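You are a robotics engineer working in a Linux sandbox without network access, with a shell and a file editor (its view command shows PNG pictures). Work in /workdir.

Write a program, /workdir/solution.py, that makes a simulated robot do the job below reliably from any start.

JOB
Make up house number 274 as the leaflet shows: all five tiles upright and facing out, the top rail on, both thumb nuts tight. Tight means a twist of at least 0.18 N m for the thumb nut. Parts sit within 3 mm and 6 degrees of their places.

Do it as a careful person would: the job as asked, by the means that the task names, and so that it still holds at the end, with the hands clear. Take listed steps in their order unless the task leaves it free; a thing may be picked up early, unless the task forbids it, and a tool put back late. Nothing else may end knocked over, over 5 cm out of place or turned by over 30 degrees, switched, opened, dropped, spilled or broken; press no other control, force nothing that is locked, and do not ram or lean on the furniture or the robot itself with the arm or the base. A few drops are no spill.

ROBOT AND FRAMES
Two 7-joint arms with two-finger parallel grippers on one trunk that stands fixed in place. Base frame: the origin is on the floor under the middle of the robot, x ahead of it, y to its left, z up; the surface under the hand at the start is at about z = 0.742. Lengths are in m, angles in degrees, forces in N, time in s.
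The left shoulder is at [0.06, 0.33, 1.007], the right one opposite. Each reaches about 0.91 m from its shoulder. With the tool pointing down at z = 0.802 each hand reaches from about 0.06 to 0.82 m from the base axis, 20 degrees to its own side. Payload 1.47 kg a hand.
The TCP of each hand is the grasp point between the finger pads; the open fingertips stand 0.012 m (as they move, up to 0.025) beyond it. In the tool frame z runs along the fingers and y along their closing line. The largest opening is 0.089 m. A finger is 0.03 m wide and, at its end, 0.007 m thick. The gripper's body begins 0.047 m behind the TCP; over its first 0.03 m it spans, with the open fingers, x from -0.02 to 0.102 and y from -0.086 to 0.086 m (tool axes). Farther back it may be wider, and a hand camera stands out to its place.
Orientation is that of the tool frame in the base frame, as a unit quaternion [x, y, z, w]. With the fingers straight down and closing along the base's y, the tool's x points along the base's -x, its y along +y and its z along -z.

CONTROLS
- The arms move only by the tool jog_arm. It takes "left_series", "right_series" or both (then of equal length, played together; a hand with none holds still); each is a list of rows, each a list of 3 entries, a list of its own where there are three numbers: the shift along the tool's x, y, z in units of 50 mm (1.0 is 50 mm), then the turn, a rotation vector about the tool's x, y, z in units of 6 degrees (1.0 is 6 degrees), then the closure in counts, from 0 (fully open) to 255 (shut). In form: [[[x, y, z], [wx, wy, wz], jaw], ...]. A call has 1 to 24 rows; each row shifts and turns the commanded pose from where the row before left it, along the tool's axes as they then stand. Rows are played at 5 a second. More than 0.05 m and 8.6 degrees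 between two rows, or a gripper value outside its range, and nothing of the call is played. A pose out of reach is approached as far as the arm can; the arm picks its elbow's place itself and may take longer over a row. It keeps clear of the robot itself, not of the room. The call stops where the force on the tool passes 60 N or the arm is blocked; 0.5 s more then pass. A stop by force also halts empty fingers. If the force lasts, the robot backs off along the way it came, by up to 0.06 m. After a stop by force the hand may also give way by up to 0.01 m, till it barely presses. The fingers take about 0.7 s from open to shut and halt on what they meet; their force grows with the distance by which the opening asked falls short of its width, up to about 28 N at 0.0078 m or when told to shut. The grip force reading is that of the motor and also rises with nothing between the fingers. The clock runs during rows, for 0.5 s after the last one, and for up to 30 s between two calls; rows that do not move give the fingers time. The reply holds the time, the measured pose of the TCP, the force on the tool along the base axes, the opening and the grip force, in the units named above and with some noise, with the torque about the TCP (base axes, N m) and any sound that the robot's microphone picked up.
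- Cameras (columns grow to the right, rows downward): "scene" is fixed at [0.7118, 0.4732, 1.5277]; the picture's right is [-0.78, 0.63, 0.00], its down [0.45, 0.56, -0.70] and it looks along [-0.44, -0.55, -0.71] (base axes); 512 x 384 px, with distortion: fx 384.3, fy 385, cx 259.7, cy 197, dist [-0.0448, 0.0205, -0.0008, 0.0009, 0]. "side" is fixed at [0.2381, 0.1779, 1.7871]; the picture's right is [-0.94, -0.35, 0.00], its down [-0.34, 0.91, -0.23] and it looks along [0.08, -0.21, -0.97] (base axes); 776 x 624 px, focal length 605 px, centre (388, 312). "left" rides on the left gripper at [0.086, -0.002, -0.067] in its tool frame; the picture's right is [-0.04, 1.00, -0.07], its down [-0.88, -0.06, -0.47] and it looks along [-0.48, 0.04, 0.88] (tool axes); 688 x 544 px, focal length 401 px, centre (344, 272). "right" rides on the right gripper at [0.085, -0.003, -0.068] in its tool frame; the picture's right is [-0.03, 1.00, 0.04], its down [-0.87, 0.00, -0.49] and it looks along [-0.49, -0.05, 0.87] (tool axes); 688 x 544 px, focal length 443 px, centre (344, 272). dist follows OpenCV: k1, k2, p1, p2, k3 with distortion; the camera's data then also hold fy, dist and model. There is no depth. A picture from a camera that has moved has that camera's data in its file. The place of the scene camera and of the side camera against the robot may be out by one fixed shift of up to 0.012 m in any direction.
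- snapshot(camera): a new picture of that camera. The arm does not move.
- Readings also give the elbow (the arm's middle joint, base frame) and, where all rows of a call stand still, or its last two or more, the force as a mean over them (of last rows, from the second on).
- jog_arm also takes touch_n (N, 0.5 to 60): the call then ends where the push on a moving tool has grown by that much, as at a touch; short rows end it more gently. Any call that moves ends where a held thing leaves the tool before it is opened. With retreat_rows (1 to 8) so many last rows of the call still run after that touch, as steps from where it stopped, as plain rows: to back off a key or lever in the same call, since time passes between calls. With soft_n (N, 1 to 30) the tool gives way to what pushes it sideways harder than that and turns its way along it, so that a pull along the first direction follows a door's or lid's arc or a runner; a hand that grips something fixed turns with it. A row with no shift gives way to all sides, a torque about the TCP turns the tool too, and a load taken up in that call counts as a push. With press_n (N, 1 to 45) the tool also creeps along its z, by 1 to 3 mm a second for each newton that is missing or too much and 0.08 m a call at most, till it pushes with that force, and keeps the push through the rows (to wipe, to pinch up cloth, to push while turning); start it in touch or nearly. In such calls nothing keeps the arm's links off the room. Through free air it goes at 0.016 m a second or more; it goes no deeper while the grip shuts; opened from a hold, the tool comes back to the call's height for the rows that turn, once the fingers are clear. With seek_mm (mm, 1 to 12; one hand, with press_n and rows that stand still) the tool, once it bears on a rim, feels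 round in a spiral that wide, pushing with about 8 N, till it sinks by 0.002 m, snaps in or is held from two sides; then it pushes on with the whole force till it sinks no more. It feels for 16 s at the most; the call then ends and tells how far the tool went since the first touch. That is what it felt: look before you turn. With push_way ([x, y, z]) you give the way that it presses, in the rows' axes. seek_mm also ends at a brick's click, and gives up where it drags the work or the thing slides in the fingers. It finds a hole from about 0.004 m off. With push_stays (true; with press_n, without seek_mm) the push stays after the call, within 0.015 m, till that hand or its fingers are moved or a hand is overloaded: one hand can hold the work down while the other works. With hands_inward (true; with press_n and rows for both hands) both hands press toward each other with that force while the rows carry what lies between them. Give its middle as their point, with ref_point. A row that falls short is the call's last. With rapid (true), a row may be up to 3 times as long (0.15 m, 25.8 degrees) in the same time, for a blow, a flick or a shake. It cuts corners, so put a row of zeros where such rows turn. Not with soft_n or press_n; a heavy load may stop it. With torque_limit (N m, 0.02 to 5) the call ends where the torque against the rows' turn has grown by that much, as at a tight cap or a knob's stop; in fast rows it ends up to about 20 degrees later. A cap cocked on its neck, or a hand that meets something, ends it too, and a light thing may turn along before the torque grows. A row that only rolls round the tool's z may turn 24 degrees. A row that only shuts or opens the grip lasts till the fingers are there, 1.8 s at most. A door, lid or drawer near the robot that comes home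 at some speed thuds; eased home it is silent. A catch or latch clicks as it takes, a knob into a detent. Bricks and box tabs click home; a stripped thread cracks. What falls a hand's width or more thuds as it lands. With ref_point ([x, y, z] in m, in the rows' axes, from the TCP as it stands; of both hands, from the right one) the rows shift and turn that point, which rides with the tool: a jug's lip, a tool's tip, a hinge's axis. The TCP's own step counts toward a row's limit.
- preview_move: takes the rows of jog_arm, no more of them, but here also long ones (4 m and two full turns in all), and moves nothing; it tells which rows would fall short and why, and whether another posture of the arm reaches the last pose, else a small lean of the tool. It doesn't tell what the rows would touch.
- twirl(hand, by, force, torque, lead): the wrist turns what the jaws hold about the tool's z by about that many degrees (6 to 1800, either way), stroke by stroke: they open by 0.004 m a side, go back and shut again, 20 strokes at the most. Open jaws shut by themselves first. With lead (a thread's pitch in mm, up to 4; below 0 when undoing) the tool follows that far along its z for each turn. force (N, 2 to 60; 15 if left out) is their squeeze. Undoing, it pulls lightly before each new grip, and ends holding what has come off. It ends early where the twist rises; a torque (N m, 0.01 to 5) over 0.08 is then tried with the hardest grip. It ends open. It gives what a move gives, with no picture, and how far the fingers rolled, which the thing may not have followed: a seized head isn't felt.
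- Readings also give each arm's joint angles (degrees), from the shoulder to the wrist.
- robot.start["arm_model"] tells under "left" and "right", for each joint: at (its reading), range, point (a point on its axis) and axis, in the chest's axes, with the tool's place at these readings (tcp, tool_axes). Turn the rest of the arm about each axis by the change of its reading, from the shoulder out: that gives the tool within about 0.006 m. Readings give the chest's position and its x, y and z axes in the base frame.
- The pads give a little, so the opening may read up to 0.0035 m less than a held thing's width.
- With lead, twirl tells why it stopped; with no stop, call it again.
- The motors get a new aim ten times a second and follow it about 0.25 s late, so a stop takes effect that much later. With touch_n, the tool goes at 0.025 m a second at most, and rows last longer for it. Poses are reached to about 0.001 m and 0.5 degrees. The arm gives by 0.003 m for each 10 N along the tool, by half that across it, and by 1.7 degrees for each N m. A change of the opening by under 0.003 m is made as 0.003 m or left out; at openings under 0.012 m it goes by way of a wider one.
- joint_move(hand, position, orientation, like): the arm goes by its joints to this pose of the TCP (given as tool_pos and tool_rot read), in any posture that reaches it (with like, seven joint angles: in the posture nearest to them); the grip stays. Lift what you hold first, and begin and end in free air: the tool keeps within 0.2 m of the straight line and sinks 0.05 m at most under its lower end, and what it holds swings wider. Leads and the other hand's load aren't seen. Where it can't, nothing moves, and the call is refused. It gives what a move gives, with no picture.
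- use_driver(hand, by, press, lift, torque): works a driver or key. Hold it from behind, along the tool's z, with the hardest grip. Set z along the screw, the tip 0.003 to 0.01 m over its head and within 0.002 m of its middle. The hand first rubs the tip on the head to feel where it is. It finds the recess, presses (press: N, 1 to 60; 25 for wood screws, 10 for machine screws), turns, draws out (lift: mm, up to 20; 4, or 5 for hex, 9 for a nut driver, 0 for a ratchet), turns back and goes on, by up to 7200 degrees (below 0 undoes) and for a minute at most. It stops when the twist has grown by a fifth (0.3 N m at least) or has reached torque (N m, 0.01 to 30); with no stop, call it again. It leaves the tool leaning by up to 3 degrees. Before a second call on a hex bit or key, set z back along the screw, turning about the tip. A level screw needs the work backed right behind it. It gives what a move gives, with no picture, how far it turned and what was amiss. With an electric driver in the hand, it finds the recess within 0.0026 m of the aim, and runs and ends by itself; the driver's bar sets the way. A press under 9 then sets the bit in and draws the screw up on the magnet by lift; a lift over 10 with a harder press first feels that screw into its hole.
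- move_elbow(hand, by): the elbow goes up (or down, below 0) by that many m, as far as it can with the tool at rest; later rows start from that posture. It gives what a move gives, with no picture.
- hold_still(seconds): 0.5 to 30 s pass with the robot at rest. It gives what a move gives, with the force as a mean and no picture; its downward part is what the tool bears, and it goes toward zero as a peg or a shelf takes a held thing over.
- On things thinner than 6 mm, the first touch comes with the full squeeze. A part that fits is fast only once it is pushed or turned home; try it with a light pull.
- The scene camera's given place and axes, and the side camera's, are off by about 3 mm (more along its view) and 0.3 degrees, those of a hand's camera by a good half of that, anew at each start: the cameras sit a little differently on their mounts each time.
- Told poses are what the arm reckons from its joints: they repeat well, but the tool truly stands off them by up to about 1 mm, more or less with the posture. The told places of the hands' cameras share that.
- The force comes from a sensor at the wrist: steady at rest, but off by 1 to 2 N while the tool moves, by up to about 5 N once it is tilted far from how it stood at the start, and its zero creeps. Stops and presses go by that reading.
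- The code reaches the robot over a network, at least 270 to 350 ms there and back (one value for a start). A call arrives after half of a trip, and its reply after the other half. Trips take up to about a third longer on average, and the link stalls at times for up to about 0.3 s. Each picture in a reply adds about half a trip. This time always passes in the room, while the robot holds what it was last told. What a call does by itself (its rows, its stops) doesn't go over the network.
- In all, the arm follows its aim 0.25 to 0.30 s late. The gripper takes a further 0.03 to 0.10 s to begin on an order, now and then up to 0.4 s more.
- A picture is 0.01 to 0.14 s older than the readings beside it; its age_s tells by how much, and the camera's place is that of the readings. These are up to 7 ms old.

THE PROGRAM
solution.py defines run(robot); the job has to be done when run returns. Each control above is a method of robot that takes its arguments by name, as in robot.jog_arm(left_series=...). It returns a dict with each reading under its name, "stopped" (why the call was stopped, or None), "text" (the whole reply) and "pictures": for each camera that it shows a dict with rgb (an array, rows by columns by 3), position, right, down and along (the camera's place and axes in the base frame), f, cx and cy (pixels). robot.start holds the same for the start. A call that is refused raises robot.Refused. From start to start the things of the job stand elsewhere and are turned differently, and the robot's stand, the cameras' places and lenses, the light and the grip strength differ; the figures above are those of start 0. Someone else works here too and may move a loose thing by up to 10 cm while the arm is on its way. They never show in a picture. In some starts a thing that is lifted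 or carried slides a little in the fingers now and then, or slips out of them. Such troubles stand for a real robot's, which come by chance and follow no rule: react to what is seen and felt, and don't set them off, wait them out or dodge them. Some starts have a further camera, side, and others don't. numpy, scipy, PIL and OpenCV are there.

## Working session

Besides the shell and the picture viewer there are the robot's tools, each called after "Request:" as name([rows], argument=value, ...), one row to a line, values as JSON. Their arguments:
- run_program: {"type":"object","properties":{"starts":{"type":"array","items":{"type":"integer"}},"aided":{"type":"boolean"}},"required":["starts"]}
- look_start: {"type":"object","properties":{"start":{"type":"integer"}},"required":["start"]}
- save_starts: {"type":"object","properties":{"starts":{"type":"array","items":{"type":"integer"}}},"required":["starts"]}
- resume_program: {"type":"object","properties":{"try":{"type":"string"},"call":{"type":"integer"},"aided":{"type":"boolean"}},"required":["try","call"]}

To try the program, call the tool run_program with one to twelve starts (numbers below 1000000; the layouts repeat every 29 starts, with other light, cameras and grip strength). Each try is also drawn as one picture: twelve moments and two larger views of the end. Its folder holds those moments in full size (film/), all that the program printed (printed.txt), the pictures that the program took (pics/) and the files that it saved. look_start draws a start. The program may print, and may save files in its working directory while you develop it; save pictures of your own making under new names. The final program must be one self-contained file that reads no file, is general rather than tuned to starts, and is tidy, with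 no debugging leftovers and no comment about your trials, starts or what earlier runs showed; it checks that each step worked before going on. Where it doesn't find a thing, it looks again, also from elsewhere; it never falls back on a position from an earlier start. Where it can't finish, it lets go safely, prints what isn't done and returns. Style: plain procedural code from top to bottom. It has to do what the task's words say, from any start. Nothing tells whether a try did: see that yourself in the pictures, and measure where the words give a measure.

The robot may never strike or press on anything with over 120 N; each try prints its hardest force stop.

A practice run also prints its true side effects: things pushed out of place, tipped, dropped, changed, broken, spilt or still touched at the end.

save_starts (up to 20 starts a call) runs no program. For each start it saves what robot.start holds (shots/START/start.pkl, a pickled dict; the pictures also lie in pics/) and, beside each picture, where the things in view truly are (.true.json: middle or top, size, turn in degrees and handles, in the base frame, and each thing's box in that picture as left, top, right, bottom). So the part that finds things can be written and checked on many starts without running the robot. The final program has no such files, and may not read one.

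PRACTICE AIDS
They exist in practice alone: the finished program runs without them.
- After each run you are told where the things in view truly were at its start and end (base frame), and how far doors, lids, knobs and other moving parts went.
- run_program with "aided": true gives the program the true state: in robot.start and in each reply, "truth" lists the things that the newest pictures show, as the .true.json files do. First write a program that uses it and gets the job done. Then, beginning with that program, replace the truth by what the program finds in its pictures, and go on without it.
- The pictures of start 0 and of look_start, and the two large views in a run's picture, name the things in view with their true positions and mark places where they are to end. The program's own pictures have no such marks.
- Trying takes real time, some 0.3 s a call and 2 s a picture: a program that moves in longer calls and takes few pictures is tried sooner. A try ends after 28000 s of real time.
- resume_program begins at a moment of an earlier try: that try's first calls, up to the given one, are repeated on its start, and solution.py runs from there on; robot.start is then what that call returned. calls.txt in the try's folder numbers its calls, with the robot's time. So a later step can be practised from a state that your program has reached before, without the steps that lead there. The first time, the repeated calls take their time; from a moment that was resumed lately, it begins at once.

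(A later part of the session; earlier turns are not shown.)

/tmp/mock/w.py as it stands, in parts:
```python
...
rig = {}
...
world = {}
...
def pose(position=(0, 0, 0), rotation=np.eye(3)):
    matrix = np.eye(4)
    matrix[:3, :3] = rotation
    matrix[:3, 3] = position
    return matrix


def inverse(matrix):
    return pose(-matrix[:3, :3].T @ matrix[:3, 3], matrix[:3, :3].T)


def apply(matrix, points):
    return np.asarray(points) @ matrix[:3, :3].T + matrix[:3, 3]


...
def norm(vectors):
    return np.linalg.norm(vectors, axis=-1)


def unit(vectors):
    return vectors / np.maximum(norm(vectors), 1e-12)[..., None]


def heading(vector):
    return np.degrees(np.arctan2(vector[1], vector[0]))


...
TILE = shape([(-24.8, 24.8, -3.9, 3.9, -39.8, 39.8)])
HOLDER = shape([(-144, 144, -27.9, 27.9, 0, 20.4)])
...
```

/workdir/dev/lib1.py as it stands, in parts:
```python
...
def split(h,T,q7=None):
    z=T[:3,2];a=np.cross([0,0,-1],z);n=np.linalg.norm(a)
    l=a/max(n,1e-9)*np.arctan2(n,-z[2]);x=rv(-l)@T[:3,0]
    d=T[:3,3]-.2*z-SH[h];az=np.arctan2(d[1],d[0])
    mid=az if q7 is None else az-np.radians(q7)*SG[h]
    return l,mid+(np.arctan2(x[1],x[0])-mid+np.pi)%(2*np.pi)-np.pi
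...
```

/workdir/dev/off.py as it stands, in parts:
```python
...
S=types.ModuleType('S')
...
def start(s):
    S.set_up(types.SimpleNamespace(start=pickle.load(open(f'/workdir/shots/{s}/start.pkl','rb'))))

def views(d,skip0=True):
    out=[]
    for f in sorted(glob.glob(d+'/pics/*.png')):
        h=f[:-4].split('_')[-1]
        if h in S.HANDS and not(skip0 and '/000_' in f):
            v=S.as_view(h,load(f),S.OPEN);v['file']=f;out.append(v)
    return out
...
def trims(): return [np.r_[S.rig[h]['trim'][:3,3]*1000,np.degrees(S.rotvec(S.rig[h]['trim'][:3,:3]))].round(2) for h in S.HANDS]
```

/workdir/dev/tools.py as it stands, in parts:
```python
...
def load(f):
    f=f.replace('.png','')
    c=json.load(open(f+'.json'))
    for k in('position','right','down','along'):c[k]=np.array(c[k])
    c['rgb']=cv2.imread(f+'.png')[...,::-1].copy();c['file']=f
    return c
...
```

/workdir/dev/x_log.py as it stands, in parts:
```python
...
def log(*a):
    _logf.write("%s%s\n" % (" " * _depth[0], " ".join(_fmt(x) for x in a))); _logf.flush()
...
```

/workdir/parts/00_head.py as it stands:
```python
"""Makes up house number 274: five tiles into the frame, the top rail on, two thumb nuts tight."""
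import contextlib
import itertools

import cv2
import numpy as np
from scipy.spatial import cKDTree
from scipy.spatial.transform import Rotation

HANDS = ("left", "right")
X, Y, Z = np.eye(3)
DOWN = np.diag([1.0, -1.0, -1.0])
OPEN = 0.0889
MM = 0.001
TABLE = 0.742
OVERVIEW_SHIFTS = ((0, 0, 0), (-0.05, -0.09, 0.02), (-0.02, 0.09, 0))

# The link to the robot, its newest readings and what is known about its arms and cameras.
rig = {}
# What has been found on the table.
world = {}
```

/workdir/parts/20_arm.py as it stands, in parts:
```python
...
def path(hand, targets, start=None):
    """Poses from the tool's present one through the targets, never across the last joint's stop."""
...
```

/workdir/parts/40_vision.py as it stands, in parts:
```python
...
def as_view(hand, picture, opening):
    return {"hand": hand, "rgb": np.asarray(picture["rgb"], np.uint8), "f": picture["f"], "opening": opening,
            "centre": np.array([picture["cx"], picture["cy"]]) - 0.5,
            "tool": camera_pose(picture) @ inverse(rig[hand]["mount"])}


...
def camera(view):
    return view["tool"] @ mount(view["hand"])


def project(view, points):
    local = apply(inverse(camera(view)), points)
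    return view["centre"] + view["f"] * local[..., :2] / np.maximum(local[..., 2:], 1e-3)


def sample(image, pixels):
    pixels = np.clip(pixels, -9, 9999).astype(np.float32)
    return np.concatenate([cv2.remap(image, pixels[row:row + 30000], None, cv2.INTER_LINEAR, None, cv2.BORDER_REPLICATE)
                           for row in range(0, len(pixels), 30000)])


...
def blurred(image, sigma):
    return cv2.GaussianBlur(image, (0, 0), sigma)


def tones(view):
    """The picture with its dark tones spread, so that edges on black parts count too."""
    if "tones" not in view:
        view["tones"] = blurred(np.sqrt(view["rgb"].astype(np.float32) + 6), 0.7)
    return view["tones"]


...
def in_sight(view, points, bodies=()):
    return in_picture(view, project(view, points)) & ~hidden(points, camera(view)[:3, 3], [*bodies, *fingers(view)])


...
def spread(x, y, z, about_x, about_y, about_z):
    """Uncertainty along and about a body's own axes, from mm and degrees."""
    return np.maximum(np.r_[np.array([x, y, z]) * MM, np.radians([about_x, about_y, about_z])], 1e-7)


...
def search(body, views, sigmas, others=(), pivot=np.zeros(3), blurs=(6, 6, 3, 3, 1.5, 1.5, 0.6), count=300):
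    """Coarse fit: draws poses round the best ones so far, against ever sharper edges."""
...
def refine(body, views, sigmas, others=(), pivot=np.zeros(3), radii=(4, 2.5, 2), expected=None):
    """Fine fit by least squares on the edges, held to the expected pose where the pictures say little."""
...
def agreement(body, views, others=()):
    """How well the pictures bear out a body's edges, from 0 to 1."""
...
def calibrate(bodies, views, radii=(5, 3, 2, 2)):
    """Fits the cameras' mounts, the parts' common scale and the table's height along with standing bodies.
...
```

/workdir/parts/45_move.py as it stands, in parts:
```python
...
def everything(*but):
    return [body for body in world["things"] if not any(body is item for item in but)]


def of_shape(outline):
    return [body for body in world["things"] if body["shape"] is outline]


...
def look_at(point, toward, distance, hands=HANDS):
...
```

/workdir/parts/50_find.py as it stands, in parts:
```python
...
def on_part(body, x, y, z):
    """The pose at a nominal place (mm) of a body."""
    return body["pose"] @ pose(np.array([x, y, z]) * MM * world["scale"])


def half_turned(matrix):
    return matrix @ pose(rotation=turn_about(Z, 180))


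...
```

```bash
cd /workdir
cat >> dev/off.py <<'E'
def restore(d,n=None):
    "world as it was at photo n of a run; returns that view"
    s=int(d.rstrip('/').split('start')[-1].split('_')[0]);start(s%29)
    M=pickle.load(open(d+'/meta.pkl','rb'));n=n or max(M);m=M[n]
    S.world.update(scale=m['scale'],table=m['table'],things=[dict(b,shape=getattr(S,b['shape'])) for b in m['things']])
    for b in S.world['things']:
        if b.get('holder') is not None:b['holder']=S.world['things'][b['holder']]
    if S.world['things']:S.world['stand'],S.world['frame']=S.world['things'][:2]
    for h in S.HANDS:S.rig[h].update(trim=m['trims'][h],mount=m['mounts'][h])
    return view(d,n,M)
def view(d,n,M=None):
    m=(M or pickle.load(open(d+'/meta.pkl','rb')))[n]
    v=S.as_view(m['hand'],load(f"{d}/pics/{n:03d}_{m['hand']}.png"),m['opening']);v['n']=n;return v
def allviews(d):
    M=pickle.load(open(d+'/meta.pkl','rb'));return [view(d,n,M) for n in M]
E
cat > dev/t6.py <<'E'
from off import *
rows=[];D={}
for d in sorted(glob.glob('runs/01[01]_*')):
    restore(d);V=allviews(d)[:12];t0=trims()
    for t in S.of_shape(S.TILE):
        S.search(t,V[8:],S.spread(1.5,1,.5,1.5,0,1.5),S.everything(),blurs=(3,1.5,.6));S.refine(t,V,S.spread(1.5,1,.5,1.5,0,1.5),S.everything())
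    a=S.world['scale'],S.world['table']
    S.calibrate([b for b in S.everything() if b['shape'] is not S.EASEL],V,(3,2))
    print(d,np.round([*a,S.world['scale'],S.world['table']],4),[x[:3] for x in t0],[x[:3] for x in trims()],[round(float(S.agreement(t,V[8:],S.everything())),2) for t in S.of_shape(S.TILE)])
    row=[]
    for t in S.of_shape(S.TILE):
        for P in (t['pose'],S.half_turned(t['pose'])):
            g=np.stack(np.meshgrid(np.linspace(-24,24,49),-4.3,np.linspace(39,-39,79)),-1)[0].transpose(1,0,2)*.001*S.world['scale'];pts=S.apply(P,g)
            def q(v):
                e=S.camera(v)[:3,3]-P[:3,3];return -(S.unit(e)@P[:3,1])/S.norm(e)*S.in_sight(v,pts[8:62:6,4:-4:8].reshape(-1,3),S.everything(t)).all()
            v=max(V,key=q);p=S.sample(v['rgb'],S.project(v,pts));row.append(p);D[d,len(row)]=(p,q(v))
    rows.append(np.hstack(row))
pickle.dump(D,open('/tmp/faces.pkl','wb'))
cv2.imwrite('pics/m.png',cv2.resize((255*(np.vstack(rows)[...,::-1]/255)**.7).astype(np.uint8),None,fx=1.5,fy=1.5))
E
OMP_NUM_THREADS=1 timeout 550 python3 dev/t6.py
```

```text
Traceback (most recent call last):
  File "/workdir/dev/t6.py", line 4, in <module>
    restore(d);V=allviews(d)[:12];t0=trims()
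    ~~~~~~~^^^
  File "/workdir/dev/off.py", line 40, in restore
    return view(d,n,M)
  File "/workdir/dev/off.py", line 43, in view
    v=S.as_view(m['hand'],load(f"{d}/pics/{n:03d}_{m['hand']}.png"),m['opening']);v['n']=n;return v
                          ~~~~^^^^^^^^^^^^^^^^^^^^^^^^^^^^^^^^^^^^^
  File "/workdir/dev/tools.py", line 6, in load
    c=json.load(open(f+'.json'))
                ~~~~^^^^^^^^^^^
FileNotFoundError: [Errno 2] No such file or directory: 'runs/010_start28/pics/035_left.json'
```

View /workdir/pics/m.png

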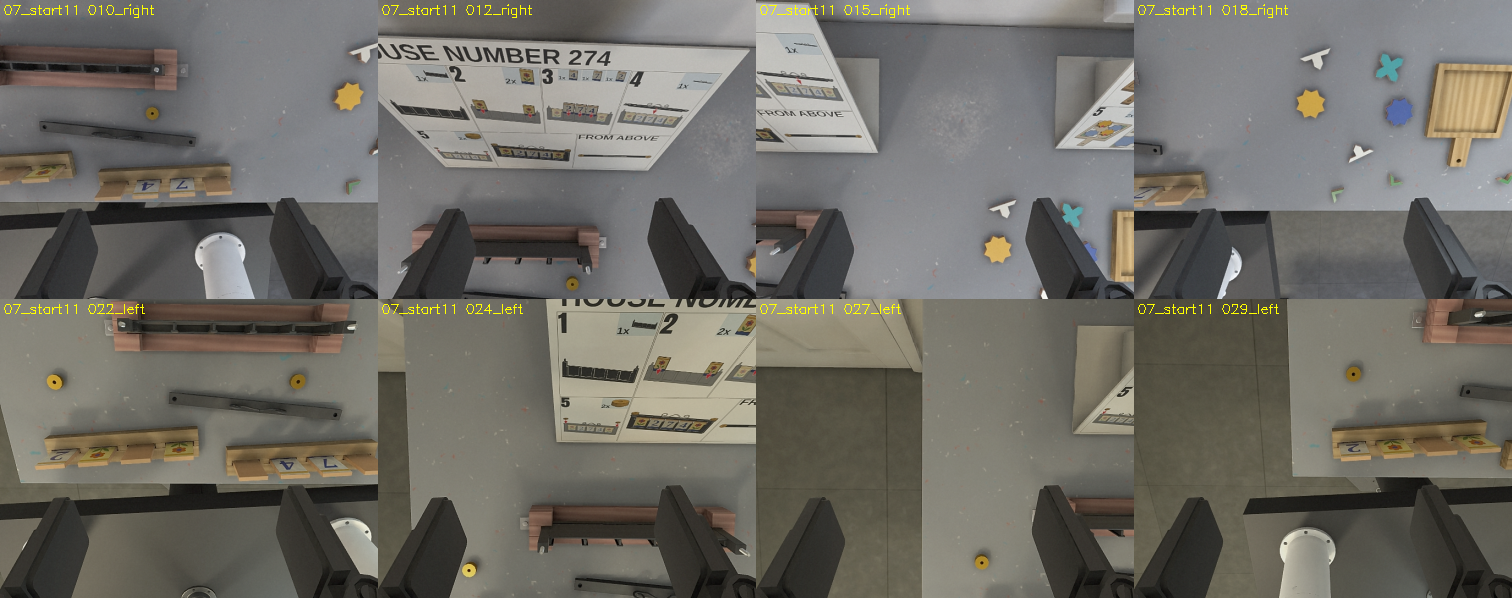

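```bash
cd /workdir && ls runs/010_start28/pics/*.png | xargs -n1 basename | tr '\n' ' '; python3 -c "
import pickle;print(list(pickle.load(open('runs/010_start28/meta.pkl','rb'))))"; sed -n 3,9p runs/010_start28/calls.txt
```

```text
000_left.png 000_right.png 000_scene.png 000_side.png 010_right.png 012_right.png 015_right.png 017_right.png 021_left.png 024_left.png 026_left.png 030_left.png 034_right.png 037_right.png 041_left.png 044_left.png 045_left.png [8, 10, 12, 14, 17, 19, 21, 24, 27, 29, 32, 34, 35]
3 8.3 s jog_arm
4 10.4 s jog_arm
5 11.7 s move_elbow
6 17.4 s jog_arm
7 18.8 s jog_arm
8 19.2 s snapshot
9 21.6 s jog_arm
```

```bash
cd /workdir && python3 - <<'E'
s=open('dev/off.py').read()
a=s.index("def view(d,n");b=s.index("def allviews")
s=s[:a]+'''def view(d,n,M=None):
    M=M or pickle.load(open(d+'/meta.pkl','rb'));m=M[n]
    fs=sorted(glob.glob(d+'/pics/*t.png'),key=lambda f:int(os.path.basename(f).split('_')[0]))
    v=S.as_view(m['hand'],load(fs[list(M).index(n)-len(M)]),m['opening']);v['n']=n;return v
'''+s[b:]
open('dev/off.py','w').write(s)
E
OMP_NUM_THREADS=1 timeout 550 python3 dev/t6.py | sed 's/array//g'
```

```text
runs/010_start28 [1.009 0.735 1.008 0.735] [([-1.98,  2.04, -1.63]), ([-0.16,  0.75, -4.19])] [([-2.  ,  1.94, -1.63]), ([-0.06,  0.72, -4.17])] [0.69, 0.8, 0.83, 0.83, 0.69, 0.72, 0.67, 0.63]
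runs/011_start29 [1.071 0.742 1.071 0.742] [([-1.37,  0.85, -1.68]), ([-0.59,  0.46, -3.54])] [([-1.29,  0.92, -1.73]), ([-0.61,  0.54, -3.6 ])] [0.66, 0.68, 0.71, 0.69, 0.8, 0.77, 0.84, 0.77]
runs/011_start42 [0.988 0.737 0.989 0.736] [([-1.25, -0.5 , -3.98]), ([-0.12, -0.5 , -1.98])] [([-1.23, -0.4 , -4.01]), ([-0.18, -0.35, -2.05])] [0.77, 0.87, 0.85, 0.77, 0.79, 0.77, 0.74, 0.8]
runs/011_start43 [0.936 0.731 0.935 0.731] [([-1.99,  1.42, -1.13]), ([-1.36,  0.5 , -1.87])] [([-1.98,  1.43, -1.17]), ([-1.38,  0.58, -1.91])] [0.78, 0.78, 0.81, 0.75, 0.75, 0.79, 0.75, 0.73]
runs/011_start44 [0.969 0.733 0.968 0.733] [([-2.4 ,  1.74, -2.6 ]), ([ 0.64,  0.25, -0.12])] [([-2.37,  1.69, -2.57]), ([ 0.76,  0.39, -0.18])] [0.76, 0.75, 0.78, 0.66, 0.56, 0.57, 0.53, 0.6]
runs/011_start47 [1.018 0.74  1.018 0.74 ] [([-2.05,  0.46, -0.11]), ([-0.93, -1.13, -3.33])] [([-2.07,  0.51, -0.13]), ([-0.97, -1.11, -3.33])] [0.7, 0.73, 0.79, 0.75, 0.68, 0.79, 0.74, 0.76]
runs/011_start48 [0.965 0.734 0.966 0.734] [([ 0.36,  0.27, -0.68]), ([-1.75, -1.  , -4.34])] [([ 0.31,  0.43, -0.71]), ([-1.83, -0.98, -4.34])] [0.77, 0.77, 0.75, 0.72, 0.73, 0.77, 0.78, 0.81]
runs/011_start50 [1.025 0.739 1.026 0.739] [([-1.8 ,  0.16, -0.19]), ([-0.6 ,  1.34, -1.81])] [([-1.83,  0.25, -0.22]), ([-0.62,  1.36, -1.81])] [0.75, 0.79, 0.81, 0.73, 0.82, 0.79, 0.68, 0.77]
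runs/011_start55 [0.959 0.743 0.959 0.742] [([-1.92, -0.09, -0.44]), ([-0.87, -1.31,  0.26])] [([-1.97, -0.03, -0.45]), ([-0.95, -1.31,  0.26])] [0.76, 0.78, 0.74, 0.76, 0.76, 0.8, 0.82, 0.74]
```

View /workdir/pics/m.png

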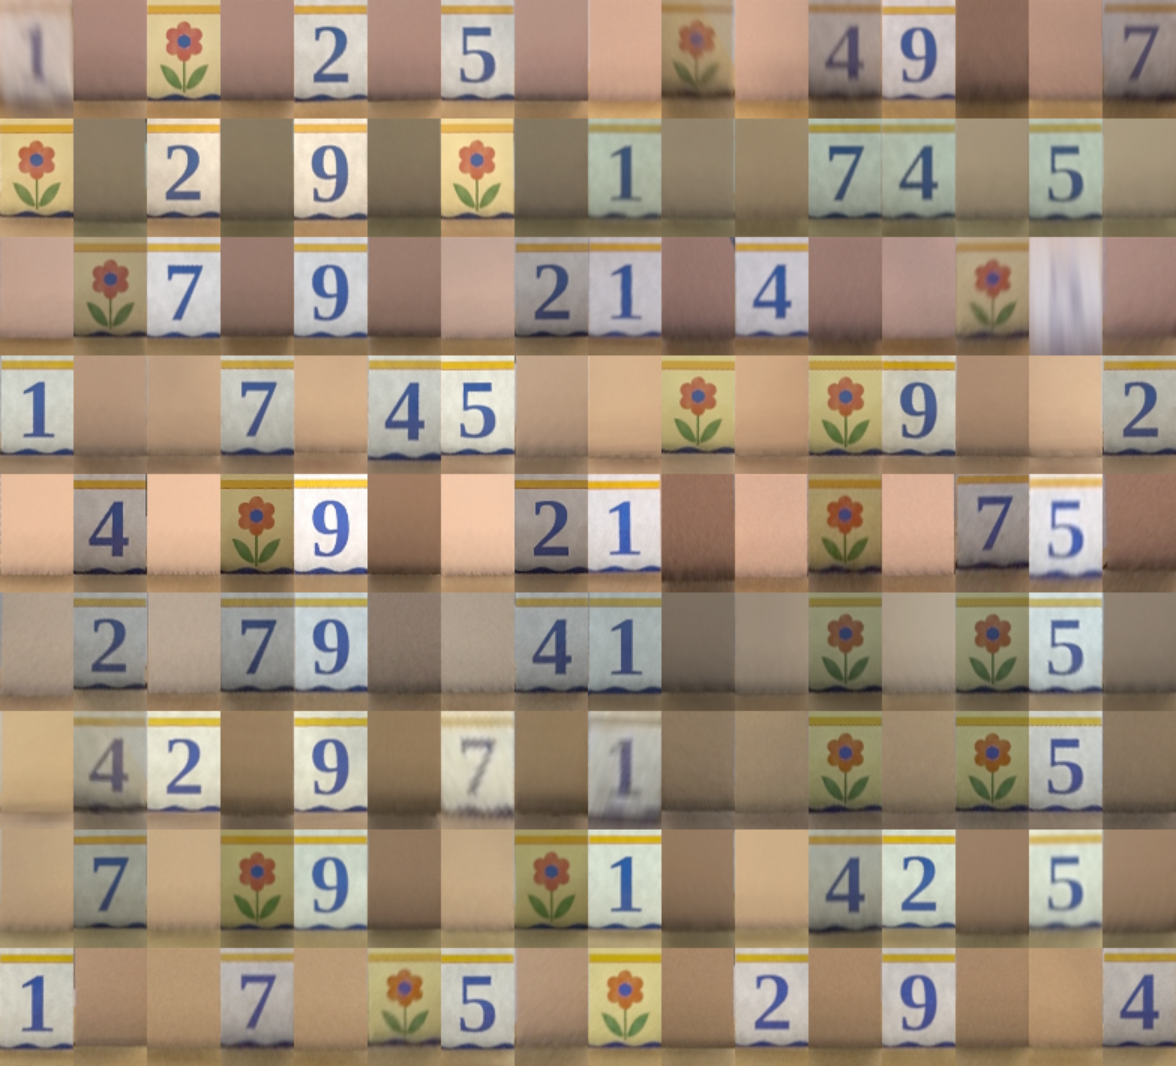

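```bash
cd /workdir && python3 - <<'E'
import pickle,numpy as np,cv2
D=pickle.load(open('/tmp/faces.pkl','rb'))
pick={'sprig':[(43,10),(43,12),(29,1),(29,7),(55,9)],'1':[(43,1),(55,1),(29,9),(50,9)],'2':[(29,3),(43,16),(55,11),(50,13)],'4':[(55,16),(29,13),(42,11),(47,8)],'5':[(43,7),(55,7),(29,15),(48,15)],'7':[(43,4),(29,12),(42,3),(50,2)],'9':[(43,13),(29,5),(55,13),(50,5)]}
cols=[]
for k,l in pick.items():
    ps=[]
    for s,i in l:
        p=np.sqrt(D[f'runs/011_start{s}',i][0][...,1]+6.)[9:63,6:42];p=(p-np.percentile(p,3))/(np.percentile(p,65)-np.percentile(p,3));ps.append(1-p)
    m=cv2.resize(np.mean(ps,0),(12,18),interpolation=cv2.INTER_AREA)
    cols.append([''.join('.-+#'[int(np.clip(round(v*3),0,3))] for v in r) for r in m])
txt='\n'.join(' '.join(c[i] for c in cols) for i in range(18));print(txt)
open('parts/57_read.py','w').write('''# ---------------------------------------------------------------- reading the tiles

FACES = ("sprig", "1", "2", "4", "5", "7", "9")
# The ink on the middle of each face, in cells of 3 mm.
GLYPHS = """
'''+txt+'''
""".split()


def face_seen(matrix, views, others):
    """The likeness and name of the glyph that best matches the front of a tile at that pose."""
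    grid = np.stack(np.meshgrid(np.arange(-21.5, 22), -4.2, np.arange(33.5, -27, -1)), -1)[0].transpose(1, 0, 2)
    spots = apply(matrix, grid * MM * world["scale"])
    best = (0.0, "")
    for view in views:
        slant = unit(matrix[:3, 3] - camera(view)[:3, 3]) @ matrix[:3, 1]
        if slant > 0.25 and in_sight(view, spots[6:-6:6, 6:-6:6].reshape(-1, 3), others).mean() > 0.9:
            patch = blurred(sample(tones(view), project(view, spots))[..., 1], 1.2)
            for index, name in enumerate(FACES):
                glyph = np.float32([["#+-.".index(cell) for cell in row] for row in GLYPHS[index::len(FACES)]])
                likeness = cv2.matchTemplate(patch, cv2.resize(glyph, None, fx=3, fy=3), cv2.TM_CCOEFF_NORMED).max()
                best = max(best, (float(likeness), name))
    return best


def read_tile(tile, views):
    """Names a tile's face if a picture shows it clearly, and turns its pose so that the face is its front."""
    sides = [(*face_seen(matrix, views, everything(tile)), matrix) for matrix in (tile["pose"], half_turned(tile["pose"]))]
    likeness, name, matrix = max(sides, key=lambda side: side[0])
    if likeness > 0.85:
        tile.update(face=name, pose=matrix)


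def read_tiles(views):
    """Looks at both sides of the holders till the five tiles of the number are known."""
    tiles = of_shape(TILE)
    looks = [(holder, 50, side, 0.3) for holder in of_shape(HOLDER) for side in (1, -1)]
    for body, height, side, distance in looks + [(tile, 0, side, 0.2) for tile in tiles for side in (1, -1)]:
        unread = [tile for tile in tiles if "face" not in tile and (body is tile or body is tile["holder"])]
        if not unread:
            continue
        holder = unread[0]["holder"]
        for _ in range(2):
            view = look_at(on_part(body, 0, 0, height)[:3, 3], unit(side * body["pose"][:3, 1] + Z), distance)
            if still_there(holder, [view]):
                break
            find_again(holder)
        views.append(view)
        for tile in unread:
            read_tile(tile, views)
        faces = [tile.get("face") for tile in tiles]
        if all(faces.count(face) >= NUMBER.count(face) for face in NUMBER):
            return
    raise RuntimeError("the five tiles of the number were not all recognised")


''')
s=open('parts/00_head.py').read()
s=s.replace('HANDS = ','NUMBER = ("sprig", "2", "7", "4", "sprig")\nHANDS = ')
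open('parts/00_head.py','w').write(s)
E
cat > dev/t7.py <<'E'
from off import *
for d in sorted(glob.glob('runs/01[01]_*')):
    restore(d);V=allviews(d)[:12]
    print(d[-2:],' | '.join(' '.join('%.2f%s'%(l,n[:1]) for l,n in [S.face_seen(P,V,S.everything(t)) for P in (t['pose'],S.half_turned(t['pose']))]) for t in S.of_shape(S.TILE)))
G=[cv2.resize(np.float32([["#+-.".index(c) for c in r] for r in S.GLYPHS[i::7]]),None,fx=3,fy=3).ravel() for i in range(7)]
print(np.corrcoef(G).round(2))
E
OMP_NUM_THREADS=1 timeout 550 python3 dev/t7.py
```

```text
............ ............ ............ ............ ............ ............ ............
............ ............ ............ ............ ............ ............ ............
.....++-.... ............ ............ ............ ............ ............ ............
...+++++--.. .....-++.... ...+++#+-... .......++-.. ...++++++... ..-+++++++-. ...-++++-...
..+###+++#.. ....+##+.... ..-+..-##-.. ......-##-.. ...######... ..-#######.. ..-##..##...
..+######+.. ...--+#+.... ...+...+#+.. ......+##-.. ...+........ ..-+....++.. ..+#+..+#+..
..-######+.. .....+#+.... .......+#+.. .....+-##-.. ...+........ ........#... ..##+..+#+..
..+++#####.. .....+#+.... .......+#+.. ....-+.##-.. ...+........ .......-+... ..+#+..-##..
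..-++###++.. .....+#+.... ......-##... ...-+..##-.. ...#-+++-... .......#-... ..+#+..-##..
....-##+.... .....+#+.... ......+#-... ...+-..##-.. ...-..-##-.. ......+#.... ...+#+-+##..
.....-+..... .....+#+.... .....+#-.... ..-+...##-.. .......+#+.. ......#+.... ....---+##..
.--...-...-- .....+#+.... ....++...... ..###+####-. .......-##.. .....+#-.... .......+#+..
.++-..-.-++. .....+#+.... ...++....... ..+++++##+-. ..-....+##.. ....-#+..... ..--...+#+..
.-++-.-.++-. .....+#+.... ..+##+++++.. .......##-.. ..+-...+#+.. ....+#-..... ..+-..-##...
..+++--+++.. ...-+###--.. ..+#######-. .--...-##--. ..+#--+#+-.. ...-##-..... ..+#--+#-...
..-++++++-.. ...-------.. ..---------- ---...------ ..--+++--... --.----..-.- ..---+-.....
----++++---- ---..------- ------------ ------------ ---------... ------------ ......--...-
--+++++----+ ------------ ---++------+ ------------ ------------ ---++------- ------------
28 0.00 0.372 | 0.96s 0.372 | 0.962 0.372 | 0.925 0.352 | 0.352 0.81s | 0.362 0.864 | 0.969 0.362 | 0.392 0.827
29 0.96s 0.352 | 0.952 0.352 | 0.959 0.382 | 0.96s 0.382 | 0.961 0.392 | 0.362 0.957 | 0.964 0.352 | 0.945 0.362
42 0.292 0.95s | 0.947 0.372 | 0.959 0.362 | 0.312 0.942 | 0.951 0.362 | 0.954 0.332 | 0.402 0.95s | 0.945 0.362
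43 0.951 0.372 | 0.332 0.957 | 0.292 0.954 | 0.955 0.382 | 0.322 0.95s | 0.362 0.95s | 0.959 0.382 | 0.272 0.952
44 0.342 0.944 | 0.342 0.94s | 0.969 0.362 | 0.362 0.952 | 0.961 0.342 | 0.382 0.93s | 0.352 0.917 | 0.955 0.372
47 0.302 0.952 | 0.332 0.937 | 0.969 0.372 | 0.352 0.944 | 0.961 0.362 | 0.332 0.93s | 0.262 0.94s | 0.955 0.402
48 0.382 0.854 | 0.962 0.302 | 0.959 0.322 | 0.877 0.382 | 0.00 0.382 | 0.392 0.94s | 0.342 0.94s | 0.955 0.382
50 0.322 0.937 | 0.302 0.95s | 0.969 0.342 | 0.342 0.93s | 0.961 0.362 | 0.372 0.934 | 0.962 0.352 | 0.945 0.352
55 0.961 0.382 | 0.372 0.937 | 0.362 0.94s | 0.955 0.362 | 0.97s 0.332 | 0.962 0.342 | 0.969 0.352 | 0.342 0.954
[[1.   0.51 0.53 0.29 0.43 0.42 0.51]
 [0.51 1.   0.44 0.33 0.34 0.52 0.17]
 [0.53 0.44 1.   0.44 0.44 0.63 0.45]
 [0.29 0.33 0.44 1.   0.43 0.28 0.49]
 [0.43 0.34 0.44 0.43 1.   0.38 0.65]
 [0.42 0.52 0.63 0.28 0.38 1.   0.28]
 [0.51 0.17 0.45 0.49 0.65 0.28 1.  ]]
```

```bash
cd /workdir && python3 - <<'E'
import pickle,numpy as np,cv2,re
D=pickle.load(open('/tmp/faces.pkl','rb'))
pick={'sprig':[(43,10),(43,12),(29,1),(29,7),(55,9)],'1':[(43,1),(55,1),(29,9),(50,9)],'2':[(29,3),(43,16),(55,11),(50,13)],'4':[(55,16),(29,13),(42,11),(47,8)],'5':[(43,7),(55,7),(29,15),(48,15)],'7':[(43,4),(29,12),(42,3),(50,2)],'9':[(43,13),(29,5),(55,13),(50,5)]}
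cols=[]
for k,l in pick.items():
    ps=[]
    for s,i in l:
        p=np.sqrt(D[f'runs/011_start{s}',i][0][...,1]+6.);p=p/np.percentile(p[:,2:-2],88,axis=1)[:,None];p=p[9:63,6:42];p=(p-np.percentile(p,3))/(1-np.percentile(p,3));ps.append(1-p)
    m=cv2.resize(np.mean(ps,0),(12,18),interpolation=cv2.INTER_AREA)
    cols.append([''.join('.-+#'[int(np.clip(round(v*3),0,3))] for v in r) for r in m])
txt='\n'.join(' '.join(c[i] for c in cols) for i in range(18))
s=open('parts/57_read.py').read()
s=re.sub(r'GLYPHS = """.*?"""','GLYPHS = """\n'+txt+'\n"""',s,1,re.S).replace('likeness > 0.85','likeness > 0.8')
open('parts/57_read.py','w').write(s)
E
OMP_NUM_THREADS=1 timeout 550 python3 dev/t7.py | sed -n '1p;7p;10,12p'
python3 - <<'E'
import sys;sys.path.insert(0,'/workdir/dev')
from off import *
for d in sorted(glob.glob('runs/01[01]_*')):
    restore(d);r=S.inverse(S.world['stand']['pose'])@S.world['frame']['pose'];print(d[-2:],r[:3,3]*1000,round(S.heading(r[:3,0]),2))
E
```

```text
28 0.00 0.052 | 0.93s 0.042 | 0.922 0.042 | 0.905 0.012 | 0.00 0.61s | 0.052 0.694 | 0.949 0.022 | 0.062 0.607
48 0.022 0.694 | 0.932 0.00 | 0.949 0.00 | 0.727 0.052 | 0.00 0.062 | 0.062 0.82s | 0.002 0.84s | 0.895 0.042
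[[1.   0.5  0.53 0.35 0.43 0.48 0.53]
 [0.5  1.   0.43 0.34 0.34 0.51 0.22]
 [0.53 0.43 1.   0.47 0.42 0.63 0.51]
28 [-0.029  0.034  0.13 ] -0.0
29 [ 0.008 -0.001  0.033] 0.02
42 [ 0.131 -0.002  0.01 ] 0.09
43 [ 0.07  -0.018  0.039] -0.01
44 [-0.01   0.161  0.052] 0.02
47 [0.012 0.076 0.095] 0.02
48 [-0.11   0.026  0.091] -0.01
50 [-0.013 -0.176  0.158] 0.02
55 [-0.07  -0.001  0.128] 0.02<stdin>:13: DeprecationWarning: 'count' is passed as positional argument
```

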